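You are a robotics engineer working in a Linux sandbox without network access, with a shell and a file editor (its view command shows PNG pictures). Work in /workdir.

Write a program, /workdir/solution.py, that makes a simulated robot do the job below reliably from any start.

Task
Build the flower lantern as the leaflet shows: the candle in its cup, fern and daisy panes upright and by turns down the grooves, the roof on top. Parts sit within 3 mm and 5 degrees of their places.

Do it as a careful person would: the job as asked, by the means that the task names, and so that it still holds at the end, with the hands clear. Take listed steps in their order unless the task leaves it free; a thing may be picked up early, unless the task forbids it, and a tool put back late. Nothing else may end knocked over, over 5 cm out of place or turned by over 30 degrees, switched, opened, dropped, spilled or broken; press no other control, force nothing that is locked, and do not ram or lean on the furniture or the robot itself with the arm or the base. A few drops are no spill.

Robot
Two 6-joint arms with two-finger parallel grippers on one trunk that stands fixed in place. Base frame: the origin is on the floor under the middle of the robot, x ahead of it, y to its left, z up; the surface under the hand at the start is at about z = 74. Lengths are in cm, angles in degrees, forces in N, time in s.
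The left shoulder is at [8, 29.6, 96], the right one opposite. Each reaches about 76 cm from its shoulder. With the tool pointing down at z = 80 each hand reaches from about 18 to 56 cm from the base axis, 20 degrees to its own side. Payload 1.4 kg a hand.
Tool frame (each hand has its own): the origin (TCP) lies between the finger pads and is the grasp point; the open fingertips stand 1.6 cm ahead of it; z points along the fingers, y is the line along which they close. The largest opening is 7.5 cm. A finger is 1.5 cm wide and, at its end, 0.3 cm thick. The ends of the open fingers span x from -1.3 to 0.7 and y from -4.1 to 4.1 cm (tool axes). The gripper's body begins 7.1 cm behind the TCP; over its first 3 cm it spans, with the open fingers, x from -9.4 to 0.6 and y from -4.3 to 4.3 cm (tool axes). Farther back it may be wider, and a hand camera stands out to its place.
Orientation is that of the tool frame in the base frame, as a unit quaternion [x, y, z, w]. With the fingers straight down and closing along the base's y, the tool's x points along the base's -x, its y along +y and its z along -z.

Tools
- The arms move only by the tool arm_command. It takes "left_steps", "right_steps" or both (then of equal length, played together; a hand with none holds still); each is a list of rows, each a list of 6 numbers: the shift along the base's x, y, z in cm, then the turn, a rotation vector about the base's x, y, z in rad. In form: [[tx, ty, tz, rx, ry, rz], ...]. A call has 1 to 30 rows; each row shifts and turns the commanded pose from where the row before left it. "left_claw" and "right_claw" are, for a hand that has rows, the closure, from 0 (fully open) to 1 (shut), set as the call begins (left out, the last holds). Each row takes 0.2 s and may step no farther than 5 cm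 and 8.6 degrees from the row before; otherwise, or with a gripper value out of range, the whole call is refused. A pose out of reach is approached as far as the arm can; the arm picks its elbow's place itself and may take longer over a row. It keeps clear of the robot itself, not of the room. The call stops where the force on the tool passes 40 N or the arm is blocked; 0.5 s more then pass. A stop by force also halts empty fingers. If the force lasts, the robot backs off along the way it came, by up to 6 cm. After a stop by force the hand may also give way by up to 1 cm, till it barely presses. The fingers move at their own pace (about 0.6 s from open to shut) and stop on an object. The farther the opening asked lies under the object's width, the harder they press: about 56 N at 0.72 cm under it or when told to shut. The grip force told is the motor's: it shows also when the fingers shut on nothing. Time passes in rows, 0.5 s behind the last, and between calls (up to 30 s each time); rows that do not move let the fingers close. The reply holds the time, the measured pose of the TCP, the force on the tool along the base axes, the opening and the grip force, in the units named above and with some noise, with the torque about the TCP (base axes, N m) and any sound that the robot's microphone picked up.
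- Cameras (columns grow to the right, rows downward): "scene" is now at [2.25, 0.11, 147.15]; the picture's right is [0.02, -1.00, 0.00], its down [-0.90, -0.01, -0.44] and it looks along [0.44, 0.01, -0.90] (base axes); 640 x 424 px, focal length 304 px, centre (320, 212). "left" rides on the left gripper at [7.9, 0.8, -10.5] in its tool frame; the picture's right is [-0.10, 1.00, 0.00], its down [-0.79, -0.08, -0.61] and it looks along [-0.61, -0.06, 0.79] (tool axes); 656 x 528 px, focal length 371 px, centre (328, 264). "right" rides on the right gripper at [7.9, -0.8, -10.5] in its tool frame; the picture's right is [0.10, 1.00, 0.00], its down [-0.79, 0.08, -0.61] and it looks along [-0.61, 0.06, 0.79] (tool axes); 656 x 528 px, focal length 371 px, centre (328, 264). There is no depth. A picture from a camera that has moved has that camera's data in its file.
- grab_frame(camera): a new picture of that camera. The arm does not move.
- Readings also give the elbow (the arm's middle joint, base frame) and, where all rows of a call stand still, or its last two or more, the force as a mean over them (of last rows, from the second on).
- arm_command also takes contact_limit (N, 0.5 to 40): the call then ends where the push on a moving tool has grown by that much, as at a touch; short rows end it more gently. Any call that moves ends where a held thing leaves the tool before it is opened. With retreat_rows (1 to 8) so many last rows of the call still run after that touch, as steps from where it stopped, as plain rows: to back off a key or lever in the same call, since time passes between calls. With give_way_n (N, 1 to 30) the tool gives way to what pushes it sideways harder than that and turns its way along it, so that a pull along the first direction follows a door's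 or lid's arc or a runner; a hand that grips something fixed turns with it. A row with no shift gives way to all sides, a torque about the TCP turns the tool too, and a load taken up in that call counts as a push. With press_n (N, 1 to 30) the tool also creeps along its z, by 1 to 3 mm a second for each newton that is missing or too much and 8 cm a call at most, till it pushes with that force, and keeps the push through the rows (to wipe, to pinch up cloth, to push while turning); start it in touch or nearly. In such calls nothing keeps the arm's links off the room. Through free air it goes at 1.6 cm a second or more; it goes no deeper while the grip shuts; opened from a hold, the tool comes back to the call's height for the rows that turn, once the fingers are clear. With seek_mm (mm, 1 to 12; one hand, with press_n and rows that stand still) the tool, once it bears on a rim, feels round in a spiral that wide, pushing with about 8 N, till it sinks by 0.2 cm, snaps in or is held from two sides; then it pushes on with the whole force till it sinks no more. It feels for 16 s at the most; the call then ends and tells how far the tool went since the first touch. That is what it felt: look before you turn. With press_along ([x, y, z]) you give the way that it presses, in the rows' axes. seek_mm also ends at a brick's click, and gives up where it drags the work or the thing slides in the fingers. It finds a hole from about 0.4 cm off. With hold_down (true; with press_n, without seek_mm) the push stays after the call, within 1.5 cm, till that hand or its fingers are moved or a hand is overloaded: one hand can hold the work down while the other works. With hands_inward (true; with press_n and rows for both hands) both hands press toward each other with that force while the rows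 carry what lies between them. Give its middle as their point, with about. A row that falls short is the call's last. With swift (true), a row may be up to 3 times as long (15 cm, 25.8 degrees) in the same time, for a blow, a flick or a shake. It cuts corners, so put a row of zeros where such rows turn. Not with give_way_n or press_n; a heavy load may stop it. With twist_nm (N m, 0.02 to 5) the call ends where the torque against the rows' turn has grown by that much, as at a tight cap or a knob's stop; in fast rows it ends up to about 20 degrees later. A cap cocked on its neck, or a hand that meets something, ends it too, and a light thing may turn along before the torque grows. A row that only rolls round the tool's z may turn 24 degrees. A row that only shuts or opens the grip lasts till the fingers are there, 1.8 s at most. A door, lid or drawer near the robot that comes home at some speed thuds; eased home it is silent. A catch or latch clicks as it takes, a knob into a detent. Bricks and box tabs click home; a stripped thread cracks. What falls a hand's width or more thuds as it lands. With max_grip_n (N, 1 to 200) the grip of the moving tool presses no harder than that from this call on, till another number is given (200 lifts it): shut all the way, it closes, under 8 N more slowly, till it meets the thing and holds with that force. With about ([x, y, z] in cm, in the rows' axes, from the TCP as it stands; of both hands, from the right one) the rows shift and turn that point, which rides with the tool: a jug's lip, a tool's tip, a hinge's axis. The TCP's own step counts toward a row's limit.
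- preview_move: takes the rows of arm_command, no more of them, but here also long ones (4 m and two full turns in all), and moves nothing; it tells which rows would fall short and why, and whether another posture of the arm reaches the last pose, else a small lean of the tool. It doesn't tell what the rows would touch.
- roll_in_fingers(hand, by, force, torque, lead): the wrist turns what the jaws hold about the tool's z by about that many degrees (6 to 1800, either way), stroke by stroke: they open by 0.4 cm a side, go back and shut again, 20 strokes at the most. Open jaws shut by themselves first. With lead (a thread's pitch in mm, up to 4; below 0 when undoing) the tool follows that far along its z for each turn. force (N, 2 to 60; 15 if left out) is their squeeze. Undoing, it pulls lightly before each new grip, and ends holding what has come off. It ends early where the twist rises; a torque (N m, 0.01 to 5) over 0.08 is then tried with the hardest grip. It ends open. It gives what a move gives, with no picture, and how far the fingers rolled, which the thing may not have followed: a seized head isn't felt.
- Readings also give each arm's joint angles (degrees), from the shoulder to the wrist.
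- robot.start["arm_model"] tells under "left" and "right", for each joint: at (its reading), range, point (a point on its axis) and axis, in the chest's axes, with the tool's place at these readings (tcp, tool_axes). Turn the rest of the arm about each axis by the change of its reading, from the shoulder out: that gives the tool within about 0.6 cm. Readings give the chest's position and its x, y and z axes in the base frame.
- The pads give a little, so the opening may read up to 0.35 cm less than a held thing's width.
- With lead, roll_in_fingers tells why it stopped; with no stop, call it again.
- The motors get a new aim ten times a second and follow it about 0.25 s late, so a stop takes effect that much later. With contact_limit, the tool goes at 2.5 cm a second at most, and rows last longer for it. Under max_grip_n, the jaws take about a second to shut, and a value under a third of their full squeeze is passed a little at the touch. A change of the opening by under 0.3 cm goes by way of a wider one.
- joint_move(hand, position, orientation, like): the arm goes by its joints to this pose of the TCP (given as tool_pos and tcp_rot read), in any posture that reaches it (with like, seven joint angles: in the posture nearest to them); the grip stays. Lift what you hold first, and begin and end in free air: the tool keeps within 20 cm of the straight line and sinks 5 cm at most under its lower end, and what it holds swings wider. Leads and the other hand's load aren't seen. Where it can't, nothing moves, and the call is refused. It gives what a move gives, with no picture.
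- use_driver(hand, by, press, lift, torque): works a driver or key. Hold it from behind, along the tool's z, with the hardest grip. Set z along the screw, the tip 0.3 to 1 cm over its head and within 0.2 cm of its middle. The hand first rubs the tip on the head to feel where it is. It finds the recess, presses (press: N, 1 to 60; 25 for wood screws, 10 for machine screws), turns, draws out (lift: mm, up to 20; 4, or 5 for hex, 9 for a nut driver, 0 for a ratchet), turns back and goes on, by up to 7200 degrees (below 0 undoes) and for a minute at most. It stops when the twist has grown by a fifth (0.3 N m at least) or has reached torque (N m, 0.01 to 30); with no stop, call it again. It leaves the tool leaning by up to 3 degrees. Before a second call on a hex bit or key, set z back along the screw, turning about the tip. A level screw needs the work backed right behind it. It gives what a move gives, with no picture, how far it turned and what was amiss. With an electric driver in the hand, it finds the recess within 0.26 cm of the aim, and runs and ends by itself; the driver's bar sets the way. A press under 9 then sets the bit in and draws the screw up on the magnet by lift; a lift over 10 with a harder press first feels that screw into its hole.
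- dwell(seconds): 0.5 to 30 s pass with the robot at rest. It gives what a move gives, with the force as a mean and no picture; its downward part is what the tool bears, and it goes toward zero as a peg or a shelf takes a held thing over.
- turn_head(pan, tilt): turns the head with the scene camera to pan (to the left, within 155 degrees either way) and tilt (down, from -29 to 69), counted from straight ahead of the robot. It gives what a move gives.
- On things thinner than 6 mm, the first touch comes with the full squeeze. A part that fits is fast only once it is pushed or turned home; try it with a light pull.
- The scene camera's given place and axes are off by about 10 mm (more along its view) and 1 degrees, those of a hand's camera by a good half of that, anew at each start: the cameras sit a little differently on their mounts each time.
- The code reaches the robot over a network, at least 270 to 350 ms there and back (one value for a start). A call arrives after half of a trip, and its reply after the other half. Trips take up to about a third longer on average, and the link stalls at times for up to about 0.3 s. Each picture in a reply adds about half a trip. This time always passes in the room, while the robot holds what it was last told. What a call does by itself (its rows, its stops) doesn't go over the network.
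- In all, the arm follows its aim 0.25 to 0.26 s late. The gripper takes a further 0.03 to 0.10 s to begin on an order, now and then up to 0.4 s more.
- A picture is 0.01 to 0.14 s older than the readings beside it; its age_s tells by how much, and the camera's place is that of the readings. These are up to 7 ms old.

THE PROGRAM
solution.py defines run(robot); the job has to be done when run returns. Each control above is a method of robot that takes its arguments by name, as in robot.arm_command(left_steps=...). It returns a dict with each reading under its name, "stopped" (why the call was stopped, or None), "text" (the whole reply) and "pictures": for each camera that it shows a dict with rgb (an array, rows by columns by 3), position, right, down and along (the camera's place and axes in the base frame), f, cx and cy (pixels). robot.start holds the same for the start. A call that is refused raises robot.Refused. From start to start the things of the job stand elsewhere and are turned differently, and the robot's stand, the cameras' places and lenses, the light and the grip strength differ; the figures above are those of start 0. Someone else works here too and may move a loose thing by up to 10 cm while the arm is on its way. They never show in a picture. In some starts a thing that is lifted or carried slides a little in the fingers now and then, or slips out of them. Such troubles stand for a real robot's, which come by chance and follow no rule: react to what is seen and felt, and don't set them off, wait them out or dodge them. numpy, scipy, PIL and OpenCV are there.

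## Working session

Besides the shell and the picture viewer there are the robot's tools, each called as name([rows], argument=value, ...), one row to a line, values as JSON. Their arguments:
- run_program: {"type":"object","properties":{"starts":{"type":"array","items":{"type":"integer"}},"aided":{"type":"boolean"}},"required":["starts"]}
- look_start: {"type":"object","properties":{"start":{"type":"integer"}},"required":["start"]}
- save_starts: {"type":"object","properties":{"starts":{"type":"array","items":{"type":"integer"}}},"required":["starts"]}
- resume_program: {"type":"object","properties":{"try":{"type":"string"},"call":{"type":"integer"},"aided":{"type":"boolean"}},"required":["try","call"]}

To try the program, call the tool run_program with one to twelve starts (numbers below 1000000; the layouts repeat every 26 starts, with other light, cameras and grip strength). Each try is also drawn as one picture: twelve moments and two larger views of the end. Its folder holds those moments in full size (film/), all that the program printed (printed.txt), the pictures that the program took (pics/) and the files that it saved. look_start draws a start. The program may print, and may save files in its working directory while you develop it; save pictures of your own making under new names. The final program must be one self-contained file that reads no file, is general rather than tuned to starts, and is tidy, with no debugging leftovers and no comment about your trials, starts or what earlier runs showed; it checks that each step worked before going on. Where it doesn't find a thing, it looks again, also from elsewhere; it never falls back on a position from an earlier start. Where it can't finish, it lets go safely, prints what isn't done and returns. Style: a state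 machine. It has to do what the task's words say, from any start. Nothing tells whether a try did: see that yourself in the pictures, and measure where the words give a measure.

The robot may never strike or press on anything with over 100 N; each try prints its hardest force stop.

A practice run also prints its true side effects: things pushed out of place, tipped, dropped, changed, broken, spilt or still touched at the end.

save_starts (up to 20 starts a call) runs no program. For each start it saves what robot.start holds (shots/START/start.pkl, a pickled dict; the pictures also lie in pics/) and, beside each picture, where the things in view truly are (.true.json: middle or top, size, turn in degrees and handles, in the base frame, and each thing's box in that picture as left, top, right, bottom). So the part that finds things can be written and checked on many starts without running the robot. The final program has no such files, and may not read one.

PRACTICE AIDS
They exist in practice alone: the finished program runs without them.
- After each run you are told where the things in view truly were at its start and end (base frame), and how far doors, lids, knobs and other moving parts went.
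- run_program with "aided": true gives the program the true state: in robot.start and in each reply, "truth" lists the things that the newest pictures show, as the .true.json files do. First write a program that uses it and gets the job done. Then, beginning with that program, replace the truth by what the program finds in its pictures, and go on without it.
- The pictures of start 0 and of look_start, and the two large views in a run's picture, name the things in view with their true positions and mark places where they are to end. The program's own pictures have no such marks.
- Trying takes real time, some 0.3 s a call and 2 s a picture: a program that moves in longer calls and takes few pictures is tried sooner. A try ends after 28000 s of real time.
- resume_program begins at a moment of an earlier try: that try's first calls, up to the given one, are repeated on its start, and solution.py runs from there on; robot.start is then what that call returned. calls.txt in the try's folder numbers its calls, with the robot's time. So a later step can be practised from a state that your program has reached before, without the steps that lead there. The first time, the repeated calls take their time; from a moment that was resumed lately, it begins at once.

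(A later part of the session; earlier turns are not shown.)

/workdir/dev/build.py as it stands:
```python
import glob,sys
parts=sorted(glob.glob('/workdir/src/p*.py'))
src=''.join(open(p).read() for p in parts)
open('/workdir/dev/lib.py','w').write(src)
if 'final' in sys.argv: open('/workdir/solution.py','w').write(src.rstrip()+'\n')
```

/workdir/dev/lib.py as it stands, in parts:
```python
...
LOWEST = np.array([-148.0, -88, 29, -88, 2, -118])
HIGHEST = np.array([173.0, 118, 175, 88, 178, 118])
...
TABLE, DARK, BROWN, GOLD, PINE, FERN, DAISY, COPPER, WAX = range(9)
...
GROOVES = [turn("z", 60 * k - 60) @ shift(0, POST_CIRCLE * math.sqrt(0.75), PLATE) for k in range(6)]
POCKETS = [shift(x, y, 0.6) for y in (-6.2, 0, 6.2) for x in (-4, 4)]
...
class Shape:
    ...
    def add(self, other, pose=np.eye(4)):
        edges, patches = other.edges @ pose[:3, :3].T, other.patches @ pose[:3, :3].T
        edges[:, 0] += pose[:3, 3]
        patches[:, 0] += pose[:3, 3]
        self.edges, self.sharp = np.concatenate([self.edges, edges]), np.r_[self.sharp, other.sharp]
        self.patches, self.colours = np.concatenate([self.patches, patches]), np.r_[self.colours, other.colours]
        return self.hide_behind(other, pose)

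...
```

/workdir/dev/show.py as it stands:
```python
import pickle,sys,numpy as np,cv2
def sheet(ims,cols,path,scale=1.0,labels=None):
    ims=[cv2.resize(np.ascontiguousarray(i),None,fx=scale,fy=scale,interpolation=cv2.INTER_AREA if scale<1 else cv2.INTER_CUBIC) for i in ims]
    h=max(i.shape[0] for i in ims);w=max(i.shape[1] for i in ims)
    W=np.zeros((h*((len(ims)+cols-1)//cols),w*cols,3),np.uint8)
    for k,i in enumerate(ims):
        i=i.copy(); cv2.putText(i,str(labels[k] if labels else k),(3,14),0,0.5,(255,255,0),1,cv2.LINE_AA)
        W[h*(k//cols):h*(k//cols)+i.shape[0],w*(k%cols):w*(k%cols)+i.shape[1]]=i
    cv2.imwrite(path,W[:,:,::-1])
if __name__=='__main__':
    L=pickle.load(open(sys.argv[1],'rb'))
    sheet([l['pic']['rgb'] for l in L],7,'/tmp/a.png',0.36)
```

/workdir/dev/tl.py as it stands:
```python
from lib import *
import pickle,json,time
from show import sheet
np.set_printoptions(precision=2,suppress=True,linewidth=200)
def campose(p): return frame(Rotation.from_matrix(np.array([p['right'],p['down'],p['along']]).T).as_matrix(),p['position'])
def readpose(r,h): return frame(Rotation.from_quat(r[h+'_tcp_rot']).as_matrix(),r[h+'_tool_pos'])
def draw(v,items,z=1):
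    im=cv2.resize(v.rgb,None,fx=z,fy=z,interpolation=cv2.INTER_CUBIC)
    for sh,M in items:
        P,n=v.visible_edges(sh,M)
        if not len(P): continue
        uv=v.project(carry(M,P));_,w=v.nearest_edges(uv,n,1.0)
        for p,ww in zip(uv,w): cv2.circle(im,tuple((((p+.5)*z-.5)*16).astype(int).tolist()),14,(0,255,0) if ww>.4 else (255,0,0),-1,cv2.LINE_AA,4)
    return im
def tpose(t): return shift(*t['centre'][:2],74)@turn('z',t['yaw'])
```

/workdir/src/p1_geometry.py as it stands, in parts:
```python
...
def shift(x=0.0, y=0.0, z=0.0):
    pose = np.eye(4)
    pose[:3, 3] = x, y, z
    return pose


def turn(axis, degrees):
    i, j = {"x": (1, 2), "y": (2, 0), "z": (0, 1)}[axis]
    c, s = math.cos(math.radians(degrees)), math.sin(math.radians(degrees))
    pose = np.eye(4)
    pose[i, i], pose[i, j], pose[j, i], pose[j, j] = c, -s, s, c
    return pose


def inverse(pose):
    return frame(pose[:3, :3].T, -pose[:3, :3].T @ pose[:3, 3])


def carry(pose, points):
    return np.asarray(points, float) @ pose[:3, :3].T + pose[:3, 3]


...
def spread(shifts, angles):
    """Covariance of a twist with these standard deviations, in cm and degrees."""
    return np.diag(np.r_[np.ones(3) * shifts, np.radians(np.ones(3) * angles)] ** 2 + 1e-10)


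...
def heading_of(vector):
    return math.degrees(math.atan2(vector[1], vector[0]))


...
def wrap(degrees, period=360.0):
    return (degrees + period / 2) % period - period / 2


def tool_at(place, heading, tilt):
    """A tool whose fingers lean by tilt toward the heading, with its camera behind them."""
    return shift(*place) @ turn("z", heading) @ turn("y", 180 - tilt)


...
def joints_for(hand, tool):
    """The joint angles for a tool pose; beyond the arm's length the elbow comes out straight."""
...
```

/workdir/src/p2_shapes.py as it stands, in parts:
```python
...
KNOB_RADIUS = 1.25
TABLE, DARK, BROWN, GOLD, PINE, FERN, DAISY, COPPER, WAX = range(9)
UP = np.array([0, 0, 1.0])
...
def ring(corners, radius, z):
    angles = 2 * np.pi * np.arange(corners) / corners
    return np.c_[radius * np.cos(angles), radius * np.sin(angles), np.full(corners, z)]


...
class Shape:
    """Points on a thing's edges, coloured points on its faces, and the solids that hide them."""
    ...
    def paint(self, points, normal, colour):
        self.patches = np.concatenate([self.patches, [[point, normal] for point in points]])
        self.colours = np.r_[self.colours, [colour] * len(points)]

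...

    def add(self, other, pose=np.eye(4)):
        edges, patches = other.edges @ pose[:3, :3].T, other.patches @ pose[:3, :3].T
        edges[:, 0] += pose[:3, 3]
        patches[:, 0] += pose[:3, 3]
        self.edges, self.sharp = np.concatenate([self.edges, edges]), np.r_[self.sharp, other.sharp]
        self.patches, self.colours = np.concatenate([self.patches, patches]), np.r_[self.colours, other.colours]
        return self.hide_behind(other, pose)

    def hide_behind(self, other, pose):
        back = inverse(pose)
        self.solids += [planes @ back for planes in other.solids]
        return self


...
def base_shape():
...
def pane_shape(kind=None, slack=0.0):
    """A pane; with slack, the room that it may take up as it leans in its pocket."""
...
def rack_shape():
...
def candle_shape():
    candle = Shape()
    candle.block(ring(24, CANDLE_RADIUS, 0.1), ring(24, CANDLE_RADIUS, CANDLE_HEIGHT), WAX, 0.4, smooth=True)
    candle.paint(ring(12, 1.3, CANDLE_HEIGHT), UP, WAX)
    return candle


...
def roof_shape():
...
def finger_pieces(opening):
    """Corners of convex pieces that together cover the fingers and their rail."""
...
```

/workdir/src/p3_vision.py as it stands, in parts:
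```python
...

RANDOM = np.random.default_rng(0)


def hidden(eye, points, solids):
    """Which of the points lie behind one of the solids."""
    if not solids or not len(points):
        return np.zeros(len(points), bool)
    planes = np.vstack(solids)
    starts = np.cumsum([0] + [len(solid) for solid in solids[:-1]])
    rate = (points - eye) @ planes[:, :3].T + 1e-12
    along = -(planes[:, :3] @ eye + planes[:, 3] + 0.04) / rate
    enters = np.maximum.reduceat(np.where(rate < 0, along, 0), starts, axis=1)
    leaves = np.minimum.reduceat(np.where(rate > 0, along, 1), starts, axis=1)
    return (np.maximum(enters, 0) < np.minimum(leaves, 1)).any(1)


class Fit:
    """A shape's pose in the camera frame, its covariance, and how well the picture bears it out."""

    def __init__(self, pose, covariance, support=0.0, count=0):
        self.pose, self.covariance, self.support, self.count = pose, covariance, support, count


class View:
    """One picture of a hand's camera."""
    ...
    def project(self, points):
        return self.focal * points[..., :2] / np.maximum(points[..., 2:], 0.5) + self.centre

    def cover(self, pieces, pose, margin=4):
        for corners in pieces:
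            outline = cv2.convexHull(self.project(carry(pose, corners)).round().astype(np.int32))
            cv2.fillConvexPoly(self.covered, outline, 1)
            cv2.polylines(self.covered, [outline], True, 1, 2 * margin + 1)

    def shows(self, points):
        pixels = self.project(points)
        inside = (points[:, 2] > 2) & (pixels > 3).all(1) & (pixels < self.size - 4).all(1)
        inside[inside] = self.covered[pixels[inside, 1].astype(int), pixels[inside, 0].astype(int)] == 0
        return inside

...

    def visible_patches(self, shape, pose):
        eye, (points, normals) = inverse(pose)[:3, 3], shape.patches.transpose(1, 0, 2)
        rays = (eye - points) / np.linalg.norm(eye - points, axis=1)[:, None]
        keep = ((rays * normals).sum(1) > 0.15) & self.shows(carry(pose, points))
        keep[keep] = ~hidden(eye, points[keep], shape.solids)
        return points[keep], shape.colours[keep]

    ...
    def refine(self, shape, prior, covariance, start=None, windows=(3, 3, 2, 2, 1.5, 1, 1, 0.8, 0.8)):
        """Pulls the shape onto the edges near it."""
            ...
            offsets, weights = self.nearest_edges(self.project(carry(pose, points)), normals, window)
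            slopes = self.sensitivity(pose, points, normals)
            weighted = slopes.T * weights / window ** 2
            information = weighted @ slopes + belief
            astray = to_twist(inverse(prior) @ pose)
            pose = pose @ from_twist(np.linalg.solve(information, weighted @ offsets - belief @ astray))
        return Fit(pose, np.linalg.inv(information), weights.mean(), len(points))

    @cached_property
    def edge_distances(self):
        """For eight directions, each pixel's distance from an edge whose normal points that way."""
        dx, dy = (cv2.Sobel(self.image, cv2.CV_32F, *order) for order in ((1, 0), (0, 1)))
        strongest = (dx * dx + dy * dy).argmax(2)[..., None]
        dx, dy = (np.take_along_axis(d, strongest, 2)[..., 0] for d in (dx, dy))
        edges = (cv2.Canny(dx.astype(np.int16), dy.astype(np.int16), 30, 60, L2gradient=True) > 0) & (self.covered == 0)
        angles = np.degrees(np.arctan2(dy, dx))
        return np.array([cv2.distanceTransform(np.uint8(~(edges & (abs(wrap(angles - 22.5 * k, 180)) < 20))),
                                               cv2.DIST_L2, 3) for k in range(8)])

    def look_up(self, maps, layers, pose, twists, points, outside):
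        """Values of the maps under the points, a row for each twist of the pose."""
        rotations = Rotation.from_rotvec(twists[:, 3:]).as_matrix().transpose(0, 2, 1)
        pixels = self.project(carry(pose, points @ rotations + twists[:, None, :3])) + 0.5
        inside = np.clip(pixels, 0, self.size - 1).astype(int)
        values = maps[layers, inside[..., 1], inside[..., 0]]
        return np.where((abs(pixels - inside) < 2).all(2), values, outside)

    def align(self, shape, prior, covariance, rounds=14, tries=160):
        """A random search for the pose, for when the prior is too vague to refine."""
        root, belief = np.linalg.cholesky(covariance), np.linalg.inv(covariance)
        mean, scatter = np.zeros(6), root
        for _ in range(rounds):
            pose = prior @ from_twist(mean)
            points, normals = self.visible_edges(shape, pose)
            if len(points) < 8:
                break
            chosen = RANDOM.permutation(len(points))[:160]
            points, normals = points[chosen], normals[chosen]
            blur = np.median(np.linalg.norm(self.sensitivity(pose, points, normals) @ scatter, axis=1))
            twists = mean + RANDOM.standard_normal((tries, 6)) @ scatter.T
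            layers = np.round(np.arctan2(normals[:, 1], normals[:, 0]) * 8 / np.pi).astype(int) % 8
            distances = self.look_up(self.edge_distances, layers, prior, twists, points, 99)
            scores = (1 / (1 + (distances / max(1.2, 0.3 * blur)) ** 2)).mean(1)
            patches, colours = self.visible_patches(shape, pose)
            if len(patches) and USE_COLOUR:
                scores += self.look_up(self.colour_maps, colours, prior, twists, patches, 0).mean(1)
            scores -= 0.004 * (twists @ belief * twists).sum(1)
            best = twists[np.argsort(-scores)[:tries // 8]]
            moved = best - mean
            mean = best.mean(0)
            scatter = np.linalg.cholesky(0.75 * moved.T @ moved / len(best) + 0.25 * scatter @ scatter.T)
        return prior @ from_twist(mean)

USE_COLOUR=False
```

View /tmp/a.png

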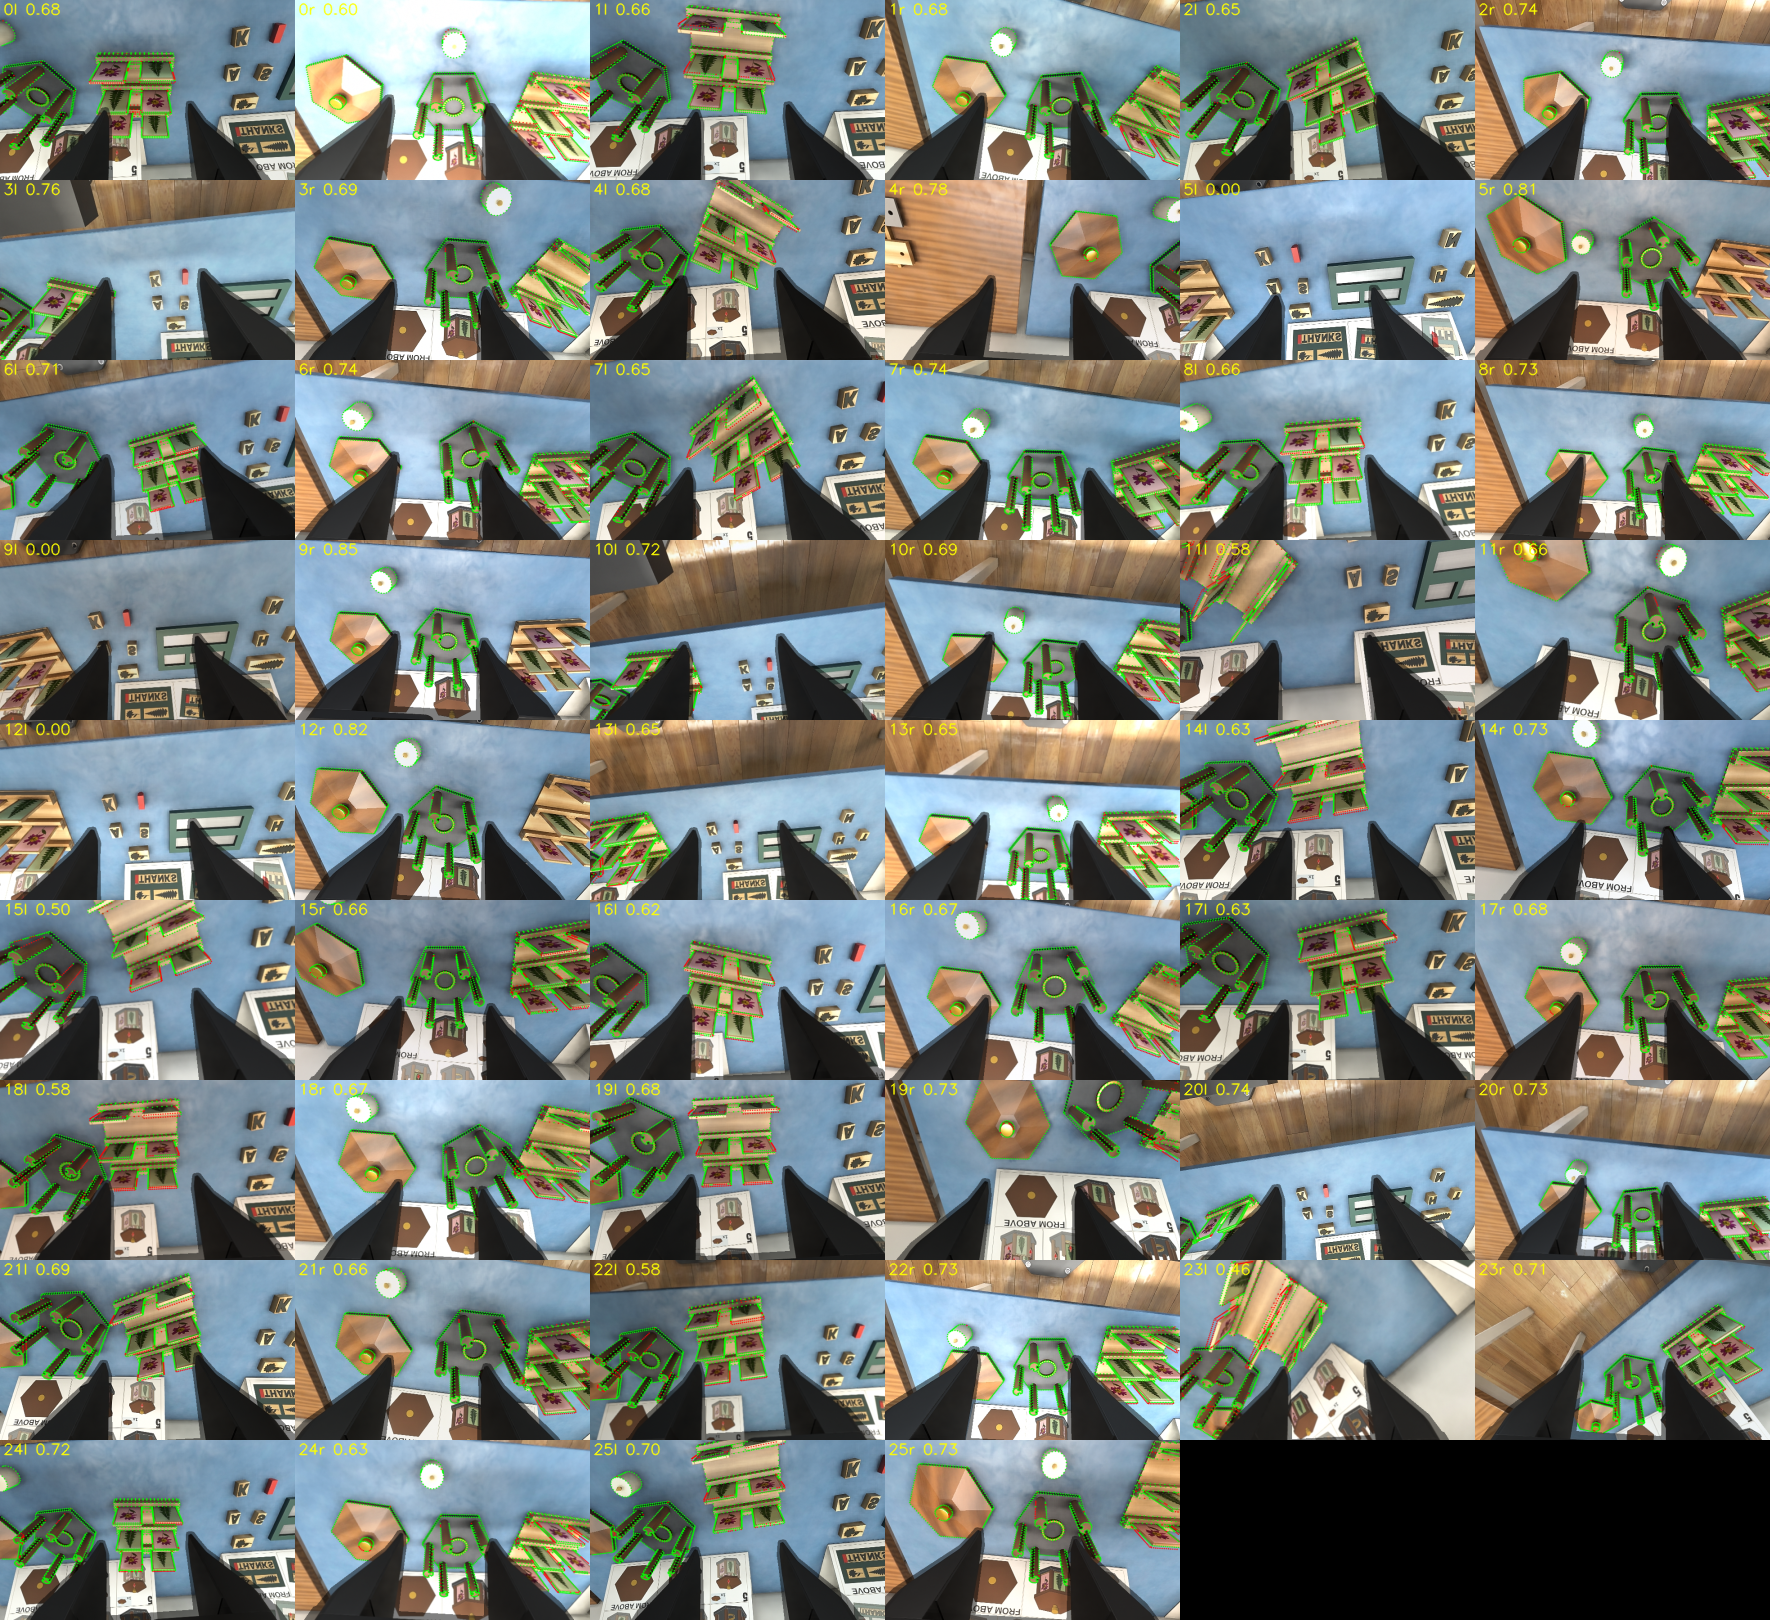

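```bash
cd /workdir/dev; cat > t3.py <<'E'
from tl import *
res=pickle.load(open('/tmp/t2.pkl','rb'))
for s in (5,9,12): print({(t['name']) for c in('scene','left','right') for t in json.load(open(f'/workdir/shots/{s}/pics/000_{c}.true.json'))['things']})
SH={'lantern base':base_shape(),'lantern roof':roof_shape(),'battery candle':candle_shape()}
data=[];refs=[]
for s,h,mount,items,W in res:
    S=pickle.load(open(f'/workdir/shots/{s}/start.pkl','rb'));v=View(S['pictures'][h]);v.cover(finger_pieces(7.5),mount)
    T=json.load(open(f'/workdir/shots/{s}/pics/000_{h}.true.json'))['things']
    lg=np.log(cv2.GaussianBlur(v.image,(0,0),1.0)+12);blue=(lg[...,2]-lg[...,0]>.15)&(v.covered==0)&(lg[...,2]>4.2)
    ref=np.median(lg[blue],0);refs.append(np.exp(ref)-12)
    sh={}
    for n,g in items.items():
        if n=='pane stand':
            r=Shape().add(rack_shape());R=tpose([t for t in T if t['name']==n][0])
            for P in POCKETS:
                c=[t for t in T if t['name'].endswith('pane') and np.linalg.norm((R@P)[:2,3]-t['centre'][:2])<1]
                r.add(pane_shape({'f':FERN,'d':DAISY}[c[0]['name'][0]] if c else None),P)
            sh[n]=r
        else: sh[n]=Shape().add(SH[n])
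    for n,g in items.items():
        if g.support<.5 or g.count<20: continue
        for m,k in items.items():
            if m!=n: sh[n].hide_behind(sh[m],inverse(g.pose)@k.pose)
        P,c=v.visible_patches(sh[n],g.pose);uv=v.project(carry(g.pose,P)).round().astype(int)
        data+=[(s,cc,*(lg[y,x]),*ref) for (x,y),cc in zip(uv,c)]
    yy,xx=np.nonzero(blue);i=np.random.choice(len(yy),60);data+=[(s,0,*(lg[y,x]),*ref) for x,y in zip(xx[i],yy[i])]
D=np.array(data);pickle.dump(D,open('/tmp/t3.pkl','wb'));refs=np.array(refs)
print(np.percentile(refs,[0,10,50,90,100],axis=0),np.percentile(np.log((refs[:,2]+12)/(refs[:,0]+12)),[0,10,50,90,100]))
A=np.array([[1,0,-1],[-.5,1,-.5],[1/3,1/3,1/3]])
for name,F in(('raw chroma',np.c_[D[:,2:5]@A[:2].T,(D[:,2:5]-D[:,5:8])@A[2]]),('rel',(D[:,2:5]-D[:,5:8])@A.T)):
  print(name)
  for c,n in enumerate('TABLE, DARK, BROWN, GOLD, PINE, FERN, DAISY, COPPER, WAX'.split(', ')):
    f=F[D[:,1]==c];print(f'{n:7s}',len(f),*[np.percentile(f[:,k],[2,10,50,90,98]) for k in range(3)])
F=np.c_[D[:,2:5]@A[:2].T,(D[:,2:5]-D[:,5:8])@A[2]]
im=np.full((700,1400,3),255,np.uint8);col=[(255,0,0),(60,60,60),(0,60,140),(0,200,255),(150,200,220),(0,180,0),(255,0,255),(0,100,255),(255,255,0)]
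for i in np.random.permutation(len(F))[:14000]:
    f=F[i];c=col[int(D[i,1])];cv2.circle(im,(int(250+f[0]*250),int(400-f[1]*400)),1,c,-1);cv2.circle(im,(int(950+f[0]*250),int(200-f[2]*220)),1,c,-1)
cv2.imwrite('/tmp/a.png',im)
E
python3 t3.py
```

```text
{'leaflet', 'type chase', 'daisy block', 'letter s block', 'fern pane', 'battery candle', 'lantern roof', 'letter a block', 'locking wedge', 'daisy pane', 'lantern base', 'letter k block'}
{'leaflet', 'type chase', 'daisy block', 'letter s block', 'fern pane', 'battery candle', 'lantern roof', 'letter a block', 'locking wedge', 'daisy pane', 'lantern base', 'letter k block'}
{'leaflet', 'type chase', 'daisy block', 'letter s block', 'fern pane', 'battery candle', 'lantern roof', 'letter a block', 'locking wedge', 'daisy pane', 'lantern base', 'letter k block'}
[[104.56 129.15 148.91]
 [115.79 141.48 160.42]
 [135.11 159.94 184.22]
 [151.94 188.21 215.97]
 [199.83 238.56 254.4 ]] [0.21 0.27 0.32 0.37 0.41]
raw chroma
TABLE   3120 [-0.43 -0.4  -0.32 -0.22 -0.17] [0.   0.01 0.03 0.05 0.06] [-0.47 -0.21  0.    0.09  0.14]
DARK    1203 [-0.05 -0.03  0.02  0.11  0.26] [-0.02 -0.01  0.    0.02  0.03] [-0.8  -0.69 -0.46 -0.25 -0.17]
BROWN   5602 [-0.04  0.16  0.5   0.72  0.82] [-0.06 -0.04 -0.01  0.01  0.03] [-1.64 -1.42 -0.99 -0.59 -0.22]
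GOLD    1284 [0.51 0.67 0.9  1.47 1.91] [0.09 0.16 0.23 0.38 0.41] [-1.11 -0.89 -0.35 -0.13  0.1 ]
PINE    1222 [0.3  0.36 0.51 0.68 0.74] [0.01 0.02 0.06 0.09 0.12] [-0.52 -0.33 -0.06  0.16  0.25]
FERN    1032 [0.08 0.14 0.35 0.48 0.57] [0.09 0.15 0.18 0.31 0.38] [-1.46 -1.26 -0.48 -0.14  0.06]
DAISY   1069 [0.15 0.22 0.42 0.6  1.39] [-0.22 -0.14 -0.11  0.02  0.37] [-1.11 -0.85 -0.37 -0.1   0.07]
COPPER  1547 [0.23 0.32 0.66 0.8  0.9 ] [-0.03 -0.02  0.01  0.05  0.12] [-0.45 -0.36 -0.18  0.06  0.15]
WAX     635 [-0.04 -0.01  0.06  0.16  0.21] [-0.01 -0.    0.03  0.05  0.07] [-0.48 -0.32  0.03  0.4   0.49]
rel
TABLE   3120 [-0.09 -0.06 -0.    0.08  0.13] [-0.03 -0.02 -0.    0.01  0.03] [-0.47 -0.21  0.    0.09  0.14]
DARK    1203 [0.29 0.32 0.34 0.39 0.58] [-0.06 -0.04 -0.03 -0.02 -0.01] [-0.8  -0.69 -0.46 -0.25 -0.17]
BROWN   5602 [0.27 0.48 0.82 1.04 1.13] [-0.08 -0.07 -0.05 -0.02 -0.01] [-1.64 -1.42 -0.99 -0.59 -0.22]
GOLD    1284 [0.84 0.98 1.21 1.76 2.2 ] [0.06 0.12 0.2  0.36 0.39] [-1.11 -0.89 -0.35 -0.13  0.1 ]
PINE    1222 [0.64 0.71 0.82 1.   1.05] [-0.03 -0.01  0.03  0.06  0.08] [-0.52 -0.33 -0.06  0.16  0.25]
FERN    1032 [0.41 0.47 0.67 0.81 0.88] [0.05 0.12 0.15 0.27 0.35] [-1.46 -1.26 -0.48 -0.14  0.06]
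DAISY   1069 [0.46 0.53 0.74 0.91 1.69] [-0.25 -0.17 -0.14 -0.01  0.33] [-1.11 -0.85 -0.37 -0.1   0.07]
COPPER  1547 [0.55 0.64 0.99 1.12 1.18] [-0.05 -0.04 -0.02  0.02  0.08] [-0.45 -0.36 -0.18  0.06  0.15]
WAX     635 [0.26 0.3  0.39 0.48 0.53] [-0.05 -0.03  0.01  0.02  0.03] [-0.48 -0.32  0.03  0.4   0.49]
```

View /tmp/a.png

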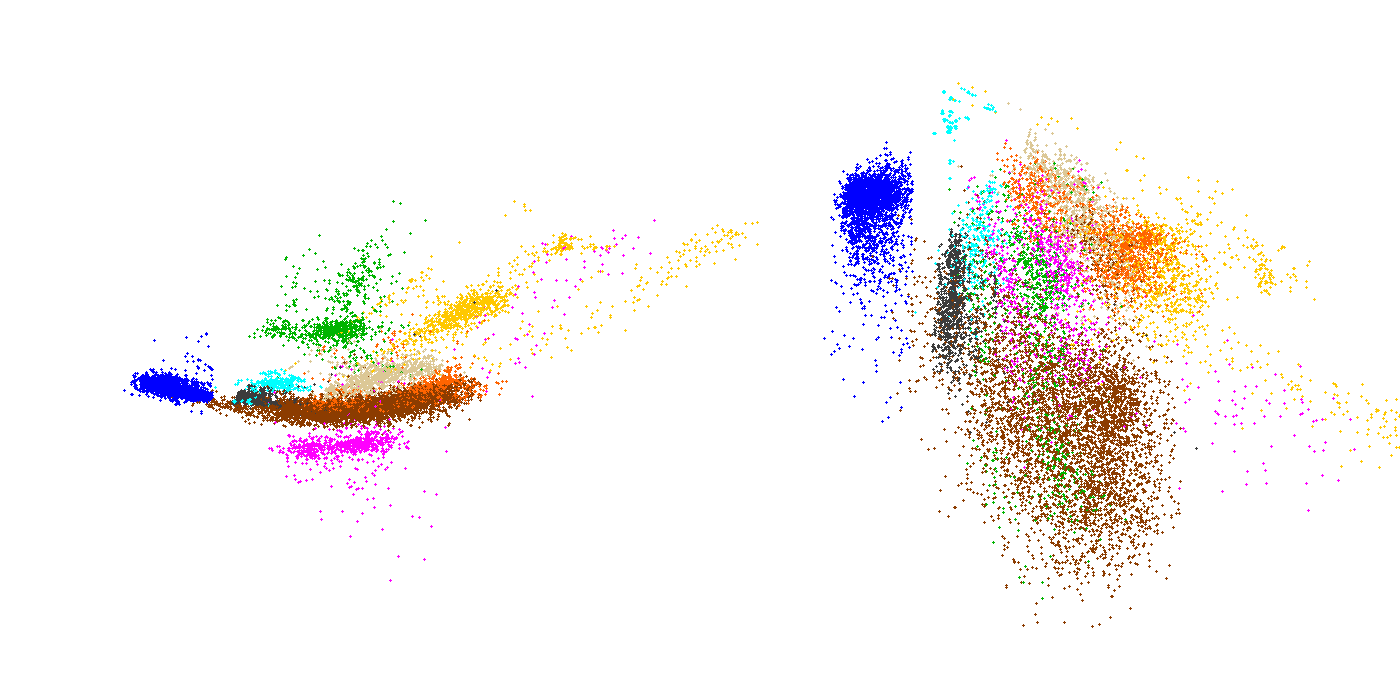

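```bash
cd /workdir/src; python3 - <<'E'
s=open('p2_shapes.py').read()
s=s.replace("TABLE, DARK, BROWN, GOLD, PINE, FERN, DAISY, COPPER, WAX = range(9)","TABLE, DARK, BROWN, GOLD, PINE, FERN, DAISY, COPPER, WAX, EITHER_PANE = range(10)")
s=s.replace('''    def add(self, other''','''    def surround(self, radius):
        """Adds the bare table around a thing that stands on it."""
        self.paint(ring(18, radius, 0), UP, TABLE)
        return self

    def add(self, other''')
open('p2_shapes.py','w').write(s)
s=open('p3_vision.py').read()
s=s.replace(" and USE_COLOUR","").replace("USE_COLOUR=False\n","")
s=s.replace('''RANDOM = np.random.default_rng(0)
''','''RANDOM = np.random.default_rng(0)

# Ranges of log red/blue, of log green over both, and of log brightness over the table's.
COLOURS = {
    TABLE: [(-0.55, -0.15), (-0.02, 0.08), (-0.9, 0.4)],
    DARK: [(-0.07, 0.13), (-0.03, 0.03), (-1.1, -0.15)],
    BROWN: [(0.15, 0.9), (-0.06, 0.025), (-1.9, -0.35)],
    GOLD: [(0.6, 2.4), (0.13, 0.5), (-1.3, 0.4)],
    PINE: [(0.3, 0.78), (0.015, 0.11), (-0.6, 0.45)],
    FERN: [(0.05, 0.55), (0.125, 0.45), (-1.7, 0.3)],
    DAISY: [(0.1, 0.75), (-0.45, -0.075), (-1.4, 0.3)],
    COPPER: [(0.25, 0.92), (-0.035, 0.06), (-0.55, 0.3)],
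    WAX: [(-0.03, 0.22), (-0.01, 0.06), (-0.35, 0.9)],
}
''')
s=s.replace('''    def look_up(''','''    @cached_property
    def colour_maps(self):
        """For each colour, how well each pixel matches it, from 0 to 1."""
        red, green, blue = np.log(cv2.GaussianBlur(self.image, (0, 0), 1.0) + 12).transpose(2, 0, 1)
        brightness = (red + green + blue) / 3
        table = (blue - red > 0.15) & (blue > 4.2) & (self.covered == 0)
        brightness -= np.median(brightness[table]) if table.sum() > 2000 else 5.1
        traits = [(red - blue, 0.05), (green - (red + blue) / 2, 0.015), (brightness, 0.12)]
        maps = [np.exp(-0.5 * sum(((trait - trait.clip(*limits)) / softness) ** 2
                                  for (trait, softness), limits in zip(traits, ranges)).clip(0, 30))
                for ranges in COLOURS.values()]
        maps = np.array(maps + [np.maximum(maps[FERN], maps[DAISY])])
        maps[:, self.covered > 0] = 0.3
        return maps

    def tint(self, shape, pose):
        """How well the picture's colours bear out the shape's; 0 where none of it is in sight."""
        patches, colours = self.visible_patches(shape, pose)
        if not (colours != TABLE).any():
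            return 0.0
        values = self.look_up(self.colour_maps, colours, pose, np.zeros((1, 6)), patches, 0)
        return float(values[0] @ balanced(colours))

    def look_up(''')
s=s.replace("scores += self.look_up(self.colour_maps, colours, prior, twists, patches, 0).mean(1)","scores += self.look_up(self.colour_maps, colours, prior, twists, patches, 0.3) @ balanced(colours)")
s=s.replace('''class Fit:''','''def balanced(colours):
    """Weights for coloured points that give a colour with few points a fair say."""
    weights = np.bincount(colours)[colours] ** -0.5
    return weights / weights.sum()


class Fit:''')
s=s.rstrip()+'''

    def candidates(self, shape, table, period, count):
        """Places on the table, as (x, y, yaw), where the colours best fit the shape."""
        nudges = np.array([[x, y, 0] for x in np.arange(-4.5, 4.6, 1.5) for y in np.arange(-4.5, 4.6, 1.5)])
        found = []
        for x in np.arange(16, 72, 10.5):
            for y in np.arange(-52.5, 53, 10.5):
                middle = carry(table, [x, y, 3])
                if middle[2] < 5 or (abs(self.project(middle) - self.centre) > self.centre + 70).any():
                    continue
                for yaw in np.arange(0, period, 12):
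                    pose = table @ shift(x, y) @ turn("z", yaw)
                    patches, colours = self.visible_patches(shape, pose, anywhere=True)
                    twists = np.c_[carry(turn("z", -yaw), nudges), 0 * nudges]
                    scores = self.look_up(self.colour_maps, colours, pose, twists, patches, 0.25) @ balanced(colours)
                    found.append((scores.max(), *(nudges[scores.argmax(), :2] + [x, y]), yaw))
        best = []
        for _, x, y, yaw in sorted(found, reverse=True):
            if len(best) < count and all(math.hypot(x - a, y - b) > 4 or abs(wrap(yaw - c, period)) > 15
                                         for a, b, c in best):
                best.append((x, y, yaw))
        return best


'''
s=s.replace('''    def visible_patches(self, shape, pose):''','''    def visible_patches(self, shape, pose, anywhere=False):''').replace('''> 0.15) & self.shows(carry(pose, points))''','''> 0.15) & (anywhere or self.shows(carry(pose, points)))''')
open('p3_vision.py','w').write(s)
E
cd ../dev; python3 build.py; cat > t4.py <<'E'
from tl import *
import sys
res=pickle.load(open('/tmp/t2.pkl','rb'))
def full_rack():
    r=Shape().add(rack_shape())
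    for P in POCKETS:
        p=Shape().add(pane_shape(EITHER_PANE,.3));p.edges=p.edges[:0];p.sharp=p.sharp[:0];r.add(p,P)
    return r
SH={'lantern base':(Shape().add(base_shape()).surround(9.8),60),'lantern roof':(Shape().add(roof_shape()).surround(9.8),60),'battery candle':(Shape().add(candle_shape()).surround(3.4),1),'pane stand':(full_rack().surround(11.5),180)}
out=[]
for s,h,mount,items,W in res[int(sys.argv[1])::2]:
    S=pickle.load(open(f'/workdir/shots/{s}/start.pkl','rb'));v=View(S['pictures'][h]);v.cover(finger_pieces(7.5),mount)
    C=readpose(S,h)@inverse(mount);line=f'{s}{h[0]}'
    for n,(sh,per) in SH.items():
        t0=time.time();table=inverse(C)@shift(z=74);cs=v.candidates(sh,table,per,5);t1=time.time()
        for k,(x,y,yaw) in enumerate(cs):
            M=table@shift(x,y)@turn('z',yaw)
            cov=spread([1.2,1.2,.8],[3.5,3.5,9])
            f=v.refine(sh,M,cov,v.align(sh,M,cov))
            ok=False
            if n in items:
                d=inverse(items[n].pose)@f.pose;ok=np.linalg.norm(d[:3,3])<(1.5 if per==1 else .6) and (per==1 or abs(wrap(heading_of(d[:3,0]),per))<3)
            out.append((s,h,n,k,ok,f.support,f.count,v.tint(sh,f.pose),items[n].count if n in items else 0,t1-t0,time.time()-t1))
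pickle.dump(out,open(f'/tmp/t4_{sys.argv[1]}.pkl','wb'))
E
cat > t4r.py <<'E'
from tl import *
out=sum([pickle.load(open(f'/tmp/t4_{k}.pkl','rb')) for k in(0,1)],[])
for n in sorted({o[2] for o in out}):
    O=[o for o in out if o[2]==n];print(n,'time',np.mean([o[9] for o in O]),np.mean([o[10] for o in O if o[3]==4]))
    g=np.array([o[5:8] for o in O if o[4]]);print(' good',np.percentile(g,[0,5,50],axis=0).T.ravel())
    print(' bad',[(f'{o[0]}{o[1][0]}',round(float(o[5]),2),o[6],round(o[7],2)) for o in sorted([o for o in O if not o[4] and o[6]>25],key=lambda o:-o[5]*o[7])[:9]])
    first={}
    for o in O:
        if o[8]: first.setdefault((o[0],o[1][0],o[8]),[]).append(o[4])
    print(' rank',np.bincount([v.index(True) for v in first.values() if True in v]),'miss',[k for k,v in first.items() if True not in v])
E
export OMP_NUM_THREADS=1 OPENBLAS_NUM_THREADS=1; time (python3 t4.py 0 & python3 t4.py 1; wait); python3 t4r.py
```

```text
battery candle time 0.05069943116261409 0.5149046641129714
 good [ 0.71  0.78  0.86 33.   33.3  57.    0.66  0.71  0.97]
 bad [('11l', 0.56, 32, 0.86), ('25l', 0.5, 58, 0.87), ('14l', 0.49, 58, 0.87), ('1l', 0.49, 57, 0.86), ('12r', 0.62, 57, 0.67), ('3r', 0.62, 48, 0.66), ('7l', 0.57, 58, 0.71), ('23r', 0.49, 37, 0.82), ('19l', 0.47, 58, 0.84)]
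 rank [23  1  0  2] miss [(0, 'l', 17), (15, 'r', 17), (23, 'r', 17)]
lantern base time 0.7413747677436242 1.334242976628817
 good [  0.66   0.72   0.82 123.   318.55 540.     0.66   0.85   0.94]
 bad [('11l', 0.88, 50, 0.8), ('11l', 0.88, 50, 0.8), ('20l', 0.73, 79, 0.91), ('20l', 0.73, 79, 0.91), ('20l', 0.53, 75, 0.77), ('12l', 0.37, 79, 0.91), ('9l', 0.36, 98, 0.92), ('9l', 0.3, 157, 0.84), ('9l', 0.29, 157, 0.84)]
 rank [46] miss [(11, 'l', 46), (13, 'l', 37), (20, 'l', 68)]
lantern roof time 0.37700421535051787 0.7940023816548861
 good [  0.62   0.78   0.86  73.    79.6  160.     0.54   0.89   0.97]
 bad [('6l', 0.86, 59, 0.93), ('6l', 0.86, 59, 0.93), ('19l', 0.81, 85, 0.93), ('25l', 0.86, 74, 0.87), ('25l', 0.86, 74, 0.87), ('21l', 0.75, 75, 0.86), ('21l', 0.73, 73, 0.88), ('22l', 0.69, 93, 0.81), ('22l', 0.69, 92, 0.8)]
 rank [23  3  1  2] miss [(6, 'l', 52), (14, 'l', 38), (19, 'l', 75), (21, 'l', 57), (22, 'l', 69), (23, 'l', 78), (25, 'l', 66)]
pane stand time 1.4621286575610821 1.1637863700206463
 good [  0.53   0.67   0.81  98.   160.8  230.     0.69   0.74   0.86]
 bad [('5l', 0.84, 199, 0.91), ('5l', 0.84, 199, 0.91), ('11l', 0.81, 189, 0.92), ('11l', 0.81, 189, 0.92), ('11l', 0.81, 188, 0.92), ('9r', 0.85, 231, 0.86), ('20l', 0.86, 141, 0.83), ('20l', 0.79, 135, 0.91), ('2r', 0.8, 175, 0.9)]
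 rank [35  2] miss [(11, 'l', 607), (20, 'l', 371), (2, 'r', 461), (11, 'r', 353), (16, 'r', 585), (19, 'r', 167), (20, 'r', 426), (21, 'r', 566)]
real	2m57.045s
user	5m30.520s
sys	0m1.215s
```

```bash
cd /workdir/dev; cat > t5.py <<'E'
from tl import *
def margin(h,G):
    q=joints_for(h,G);return min((q-LOWEST).min(),(HIGHEST-q).min())
def ok(h,F,t,zs,m=3):
    return any(all(margin(h,shift(z=z)@F@turn('z',f)@tool_at([-.7,0,9],0,t))>m for z in zs) for f in(0,180))
for s in range(26):
    T=[t for c in('scene','left','right') for t in json.load(open(f'/workdir/shots/{s}/pics/000_{c}.true.json'))['things']]
    b=[t for t in T if t['name']=='lantern base'][0];B=tpose(b)
    P=list({tuple(t['centre']):shift(*t['centre'][:2],74.6)@turn('z',t['yaw']) for t in T if t['name'].endswith('pane')}.values())
    line=f"{s:2d} {b['centre'][:2]} "
    for lo,hi in((-15,30),(-10,20)):
        tl=range(lo,hi+1,5);cnt={t:sum(ok('left',p,t,(0,3,11.5)) for p in P) for t in tl}
        tl=[t for t in tl if cnt[t]>=len(P)-2]
        best=None
        for d in range(0,20,1):
            for a in ((150,180,120) if d else (0,)):
              for yaw in(0,10,-10,20,-20,30):
                B2=shift(d*math.cos(math.radians(a)),d*math.sin(math.radians(a)))@B@turn('z',yaw)
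                if best is None and all(any(ok('left',B2@G,t,(0,11)) for t in tl) for G in GROOVES): best=(d,a,yaw)
        line+=f'{tl} {best} | '
    print(line,'R:',''.join(str(int(any(ok('right',B@G,t,(0,11)) for t in range(-10,21,5)))) for G in GROOVES),'L:',''.join(str(int(any(ok('left',B@G,t,(0,11)) for t in range(-10,21,5)))) for G in GROOVES))
E
time python3 t5.py
```

```text
 0 [39.4, -1.7] [-15, -10, -5, 0, 5, 10, 15, 20, 25, 30] (1, 150, -20) | [-10, -5, 0, 5, 10, 15, 20] (3, 150, -10) |  R: 110111 L: 011111
 1 [38.9, -0.2] [-15, -10, -5, 0, 5, 10, 15, 20, 25, 30] (0, 0, 30) | [-10, -5, 0, 5, 10, 15, 20] (1, 150, 30) |  R: 111011 L: 110111
 2 [43.0, 2.9] [-15, -10, -5, 0, 5, 10, 15, 20, 25, 30] (0, 0, -10) | [-10, -5, 0, 5, 10, 15, 20] (2, 150, -10) |  R: 100111 L: 001111
 3 [38.0, 8.6] [-15, -10, -5, 0, 5, 10, 15, 20, 25, 30] (0, 0, 0) | [-10, -5, 0, 5, 10, 15, 20] (0, 0, 0) |  R: 100011 L: 111111
 4 [36.2, 7.7] [-15, -10, -5, 0, 5, 10, 15, 20, 25, 30] (0, 0, 0) | [-10, -5, 0, 5, 10, 15, 20] (0, 0, 0) |  R: 100111 L: 111111
 5 [35.3, -10.6] [-15, -10, -5, 0, 5, 10, 15, 20, 25, 30] (4, 120, 0) | [-10, -5, 0, 5, 10, 15, 20] (6, 120, 0) |  R: 111111 L: 100111
 6 [38.6, 7.8] [-15, -10, -5, 0, 5, 10, 15, 20, 25, 30] (0, 0, 0) | [-10, -5, 0, 5, 10, 15, 20] (0, 0, 0) |  R: 100011 L: 111111
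 7 [44.1, -3.5] [-10, -5, 0, 5, 10, 15, 20, 25, 30] (6, 150, -20) | [-10, -5, 0, 5, 10, 15, 20] (7, 150, -20) |  R: 100111 L: 001110
 8 [44.0, 3.2] [-15, -10, -5, 0, 5, 10, 15, 20, 25, 30] (1, 150, 0) | [-10, -5, 0, 5, 10, 15, 20] (2, 150, 0) |  R: 100011 L: 001111
 9 [38.9, -6.7] [-15, -10, -5, 0, 5, 10, 15, 20, 25, 30] (3, 120, -10) | [-10, -5, 0, 5, 10, 15, 20] (5, 120, -10) |  R: 111111 L: 001111
10 [47.3, 6.4] [-15, -10, -5, 0, 5, 10, 15, 20, 25, 30] (2, 150, 0) | [-10, -5, 0, 5, 10, 15, 20] (3, 150, 0) |  R: 000000 L: 001111
11 [34.9, 8.9] [-15, -10, -5, 0, 5, 10, 15, 20, 25, 30] (0, 0, 0) | [-10, -5, 0, 5, 10, 15, 20] (0, 0, 0) |  R: 100111 L: 111111
12 [38.9, -4.8] [-15, -10, -5, 0, 5, 10, 15, 20, 25, 30] (3, 150, 0) | [-10, -5, 0, 5, 10, 15, 20] (4, 120, 0) |  R: 110111 L: 001111
13 [48.1, -3.3] [-15, -10, -5, 0, 5, 10, 15, 20, 25, 30] (8, 150, -10) | [-10, -5, 0, 5, 10, 15, 20] (10, 150, -10) |  R: 100111 L: 000110
14 [35.4, -8.3] [-10, -5, 0, 5, 10, 15, 20, 25, 30] (3, 150, -20) | [-10, -5, 0, 5, 10, 15, 20] (4, 120, -20) |  R: 111111 L: 001111
15 [35.3, -7.2] [-15, -10, -5, 0, 5, 10, 15, 20, 25, 30] (2, 150, 30) | [-10, -5, 0, 5, 10, 15, 20] (3, 150, 30) |  R: 111111 L: 011111
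16 [33.9, 2.2] [-15, -10, -5, 0, 5, 10, 15, 20, 25, 30] (0, 0, 0) | [-10, -5, 0, 5, 10, 15, 20] (0, 0, 0) |  R: 111111 L: 111111
17 [37.7, 4.1] [-15, -10, -5, 0, 5, 10, 15, 20, 25, 30] (0, 0, 0) | [-10, -5, 0, 5, 10, 15, 20] (0, 0, 0) |  R: 111100 L: 111111
18 [37.4, -4.6] [-15, -10, -5, 0, 5, 10, 15, 20, 25, 30] (1, 120, 10) | [-10, -5, 0, 5, 10, 15, 20] (3, 150, 10) |  R: 011111 L: 111100
19 [28.4, -12.2] [-15, -10, -5, 0, 5, 10, 15, 20, 25, 30] (3, 150, 0) | [-10, -5, 0, 5, 10, 15, 20] (4, 150, 0) |  R: 111111 L: 100111
20 [47.6, -2.2] [-15, -10, -5, 10, 15, 20, 25, 30] (7, 150, -20) | [-10, -5, 10, 15, 20] (9, 150, -20) |  R: 111001 L: 100010
21 [35.6, 7.8] [-15, -10, -5, 0, 5, 10, 15, 20, 25, 30] (0, 0, 0) | [-10, -5, 0, 5, 10, 15, 20] (0, 0, 0) |  R: 111100 L: 111111
22 [40.1, -3.5] [-15, -10, -5, 0, 5, 10, 15, 20, 25, 30] (2, 150, -20) | [-10, -5, 0, 5, 10, 15, 20] (4, 150, -20) |  R: 111111 L: 001111
23 [45.8, -4.9] [-5, 0, 5, 10, 15, 20, 25, 30] (8, 150, 0) | [-5, 0, 5, 10, 15, 20] (10, 120, 0) |  R: 001111 L: 001100
24 [40.5, 7.2] [-15, -10, -5, 0, 5, 10, 15, 20, 25, 30] (0, 0, 0) | [-10, -5, 0, 5, 10, 15, 20] (0, 0, 0) |  R: 100011 L: 111111
25 [40.6, -7.1] [-15, -10, -5, 0, 5, 10, 15, 20, 25, 30] (5, 150, -20) | [-10, -5, 0, 5, 10, 15, 20] (7, 150, -20) |  R: 111111 L: 001110
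real	0m19.831s
user	0m19.322s
sys	0m0.261s
```

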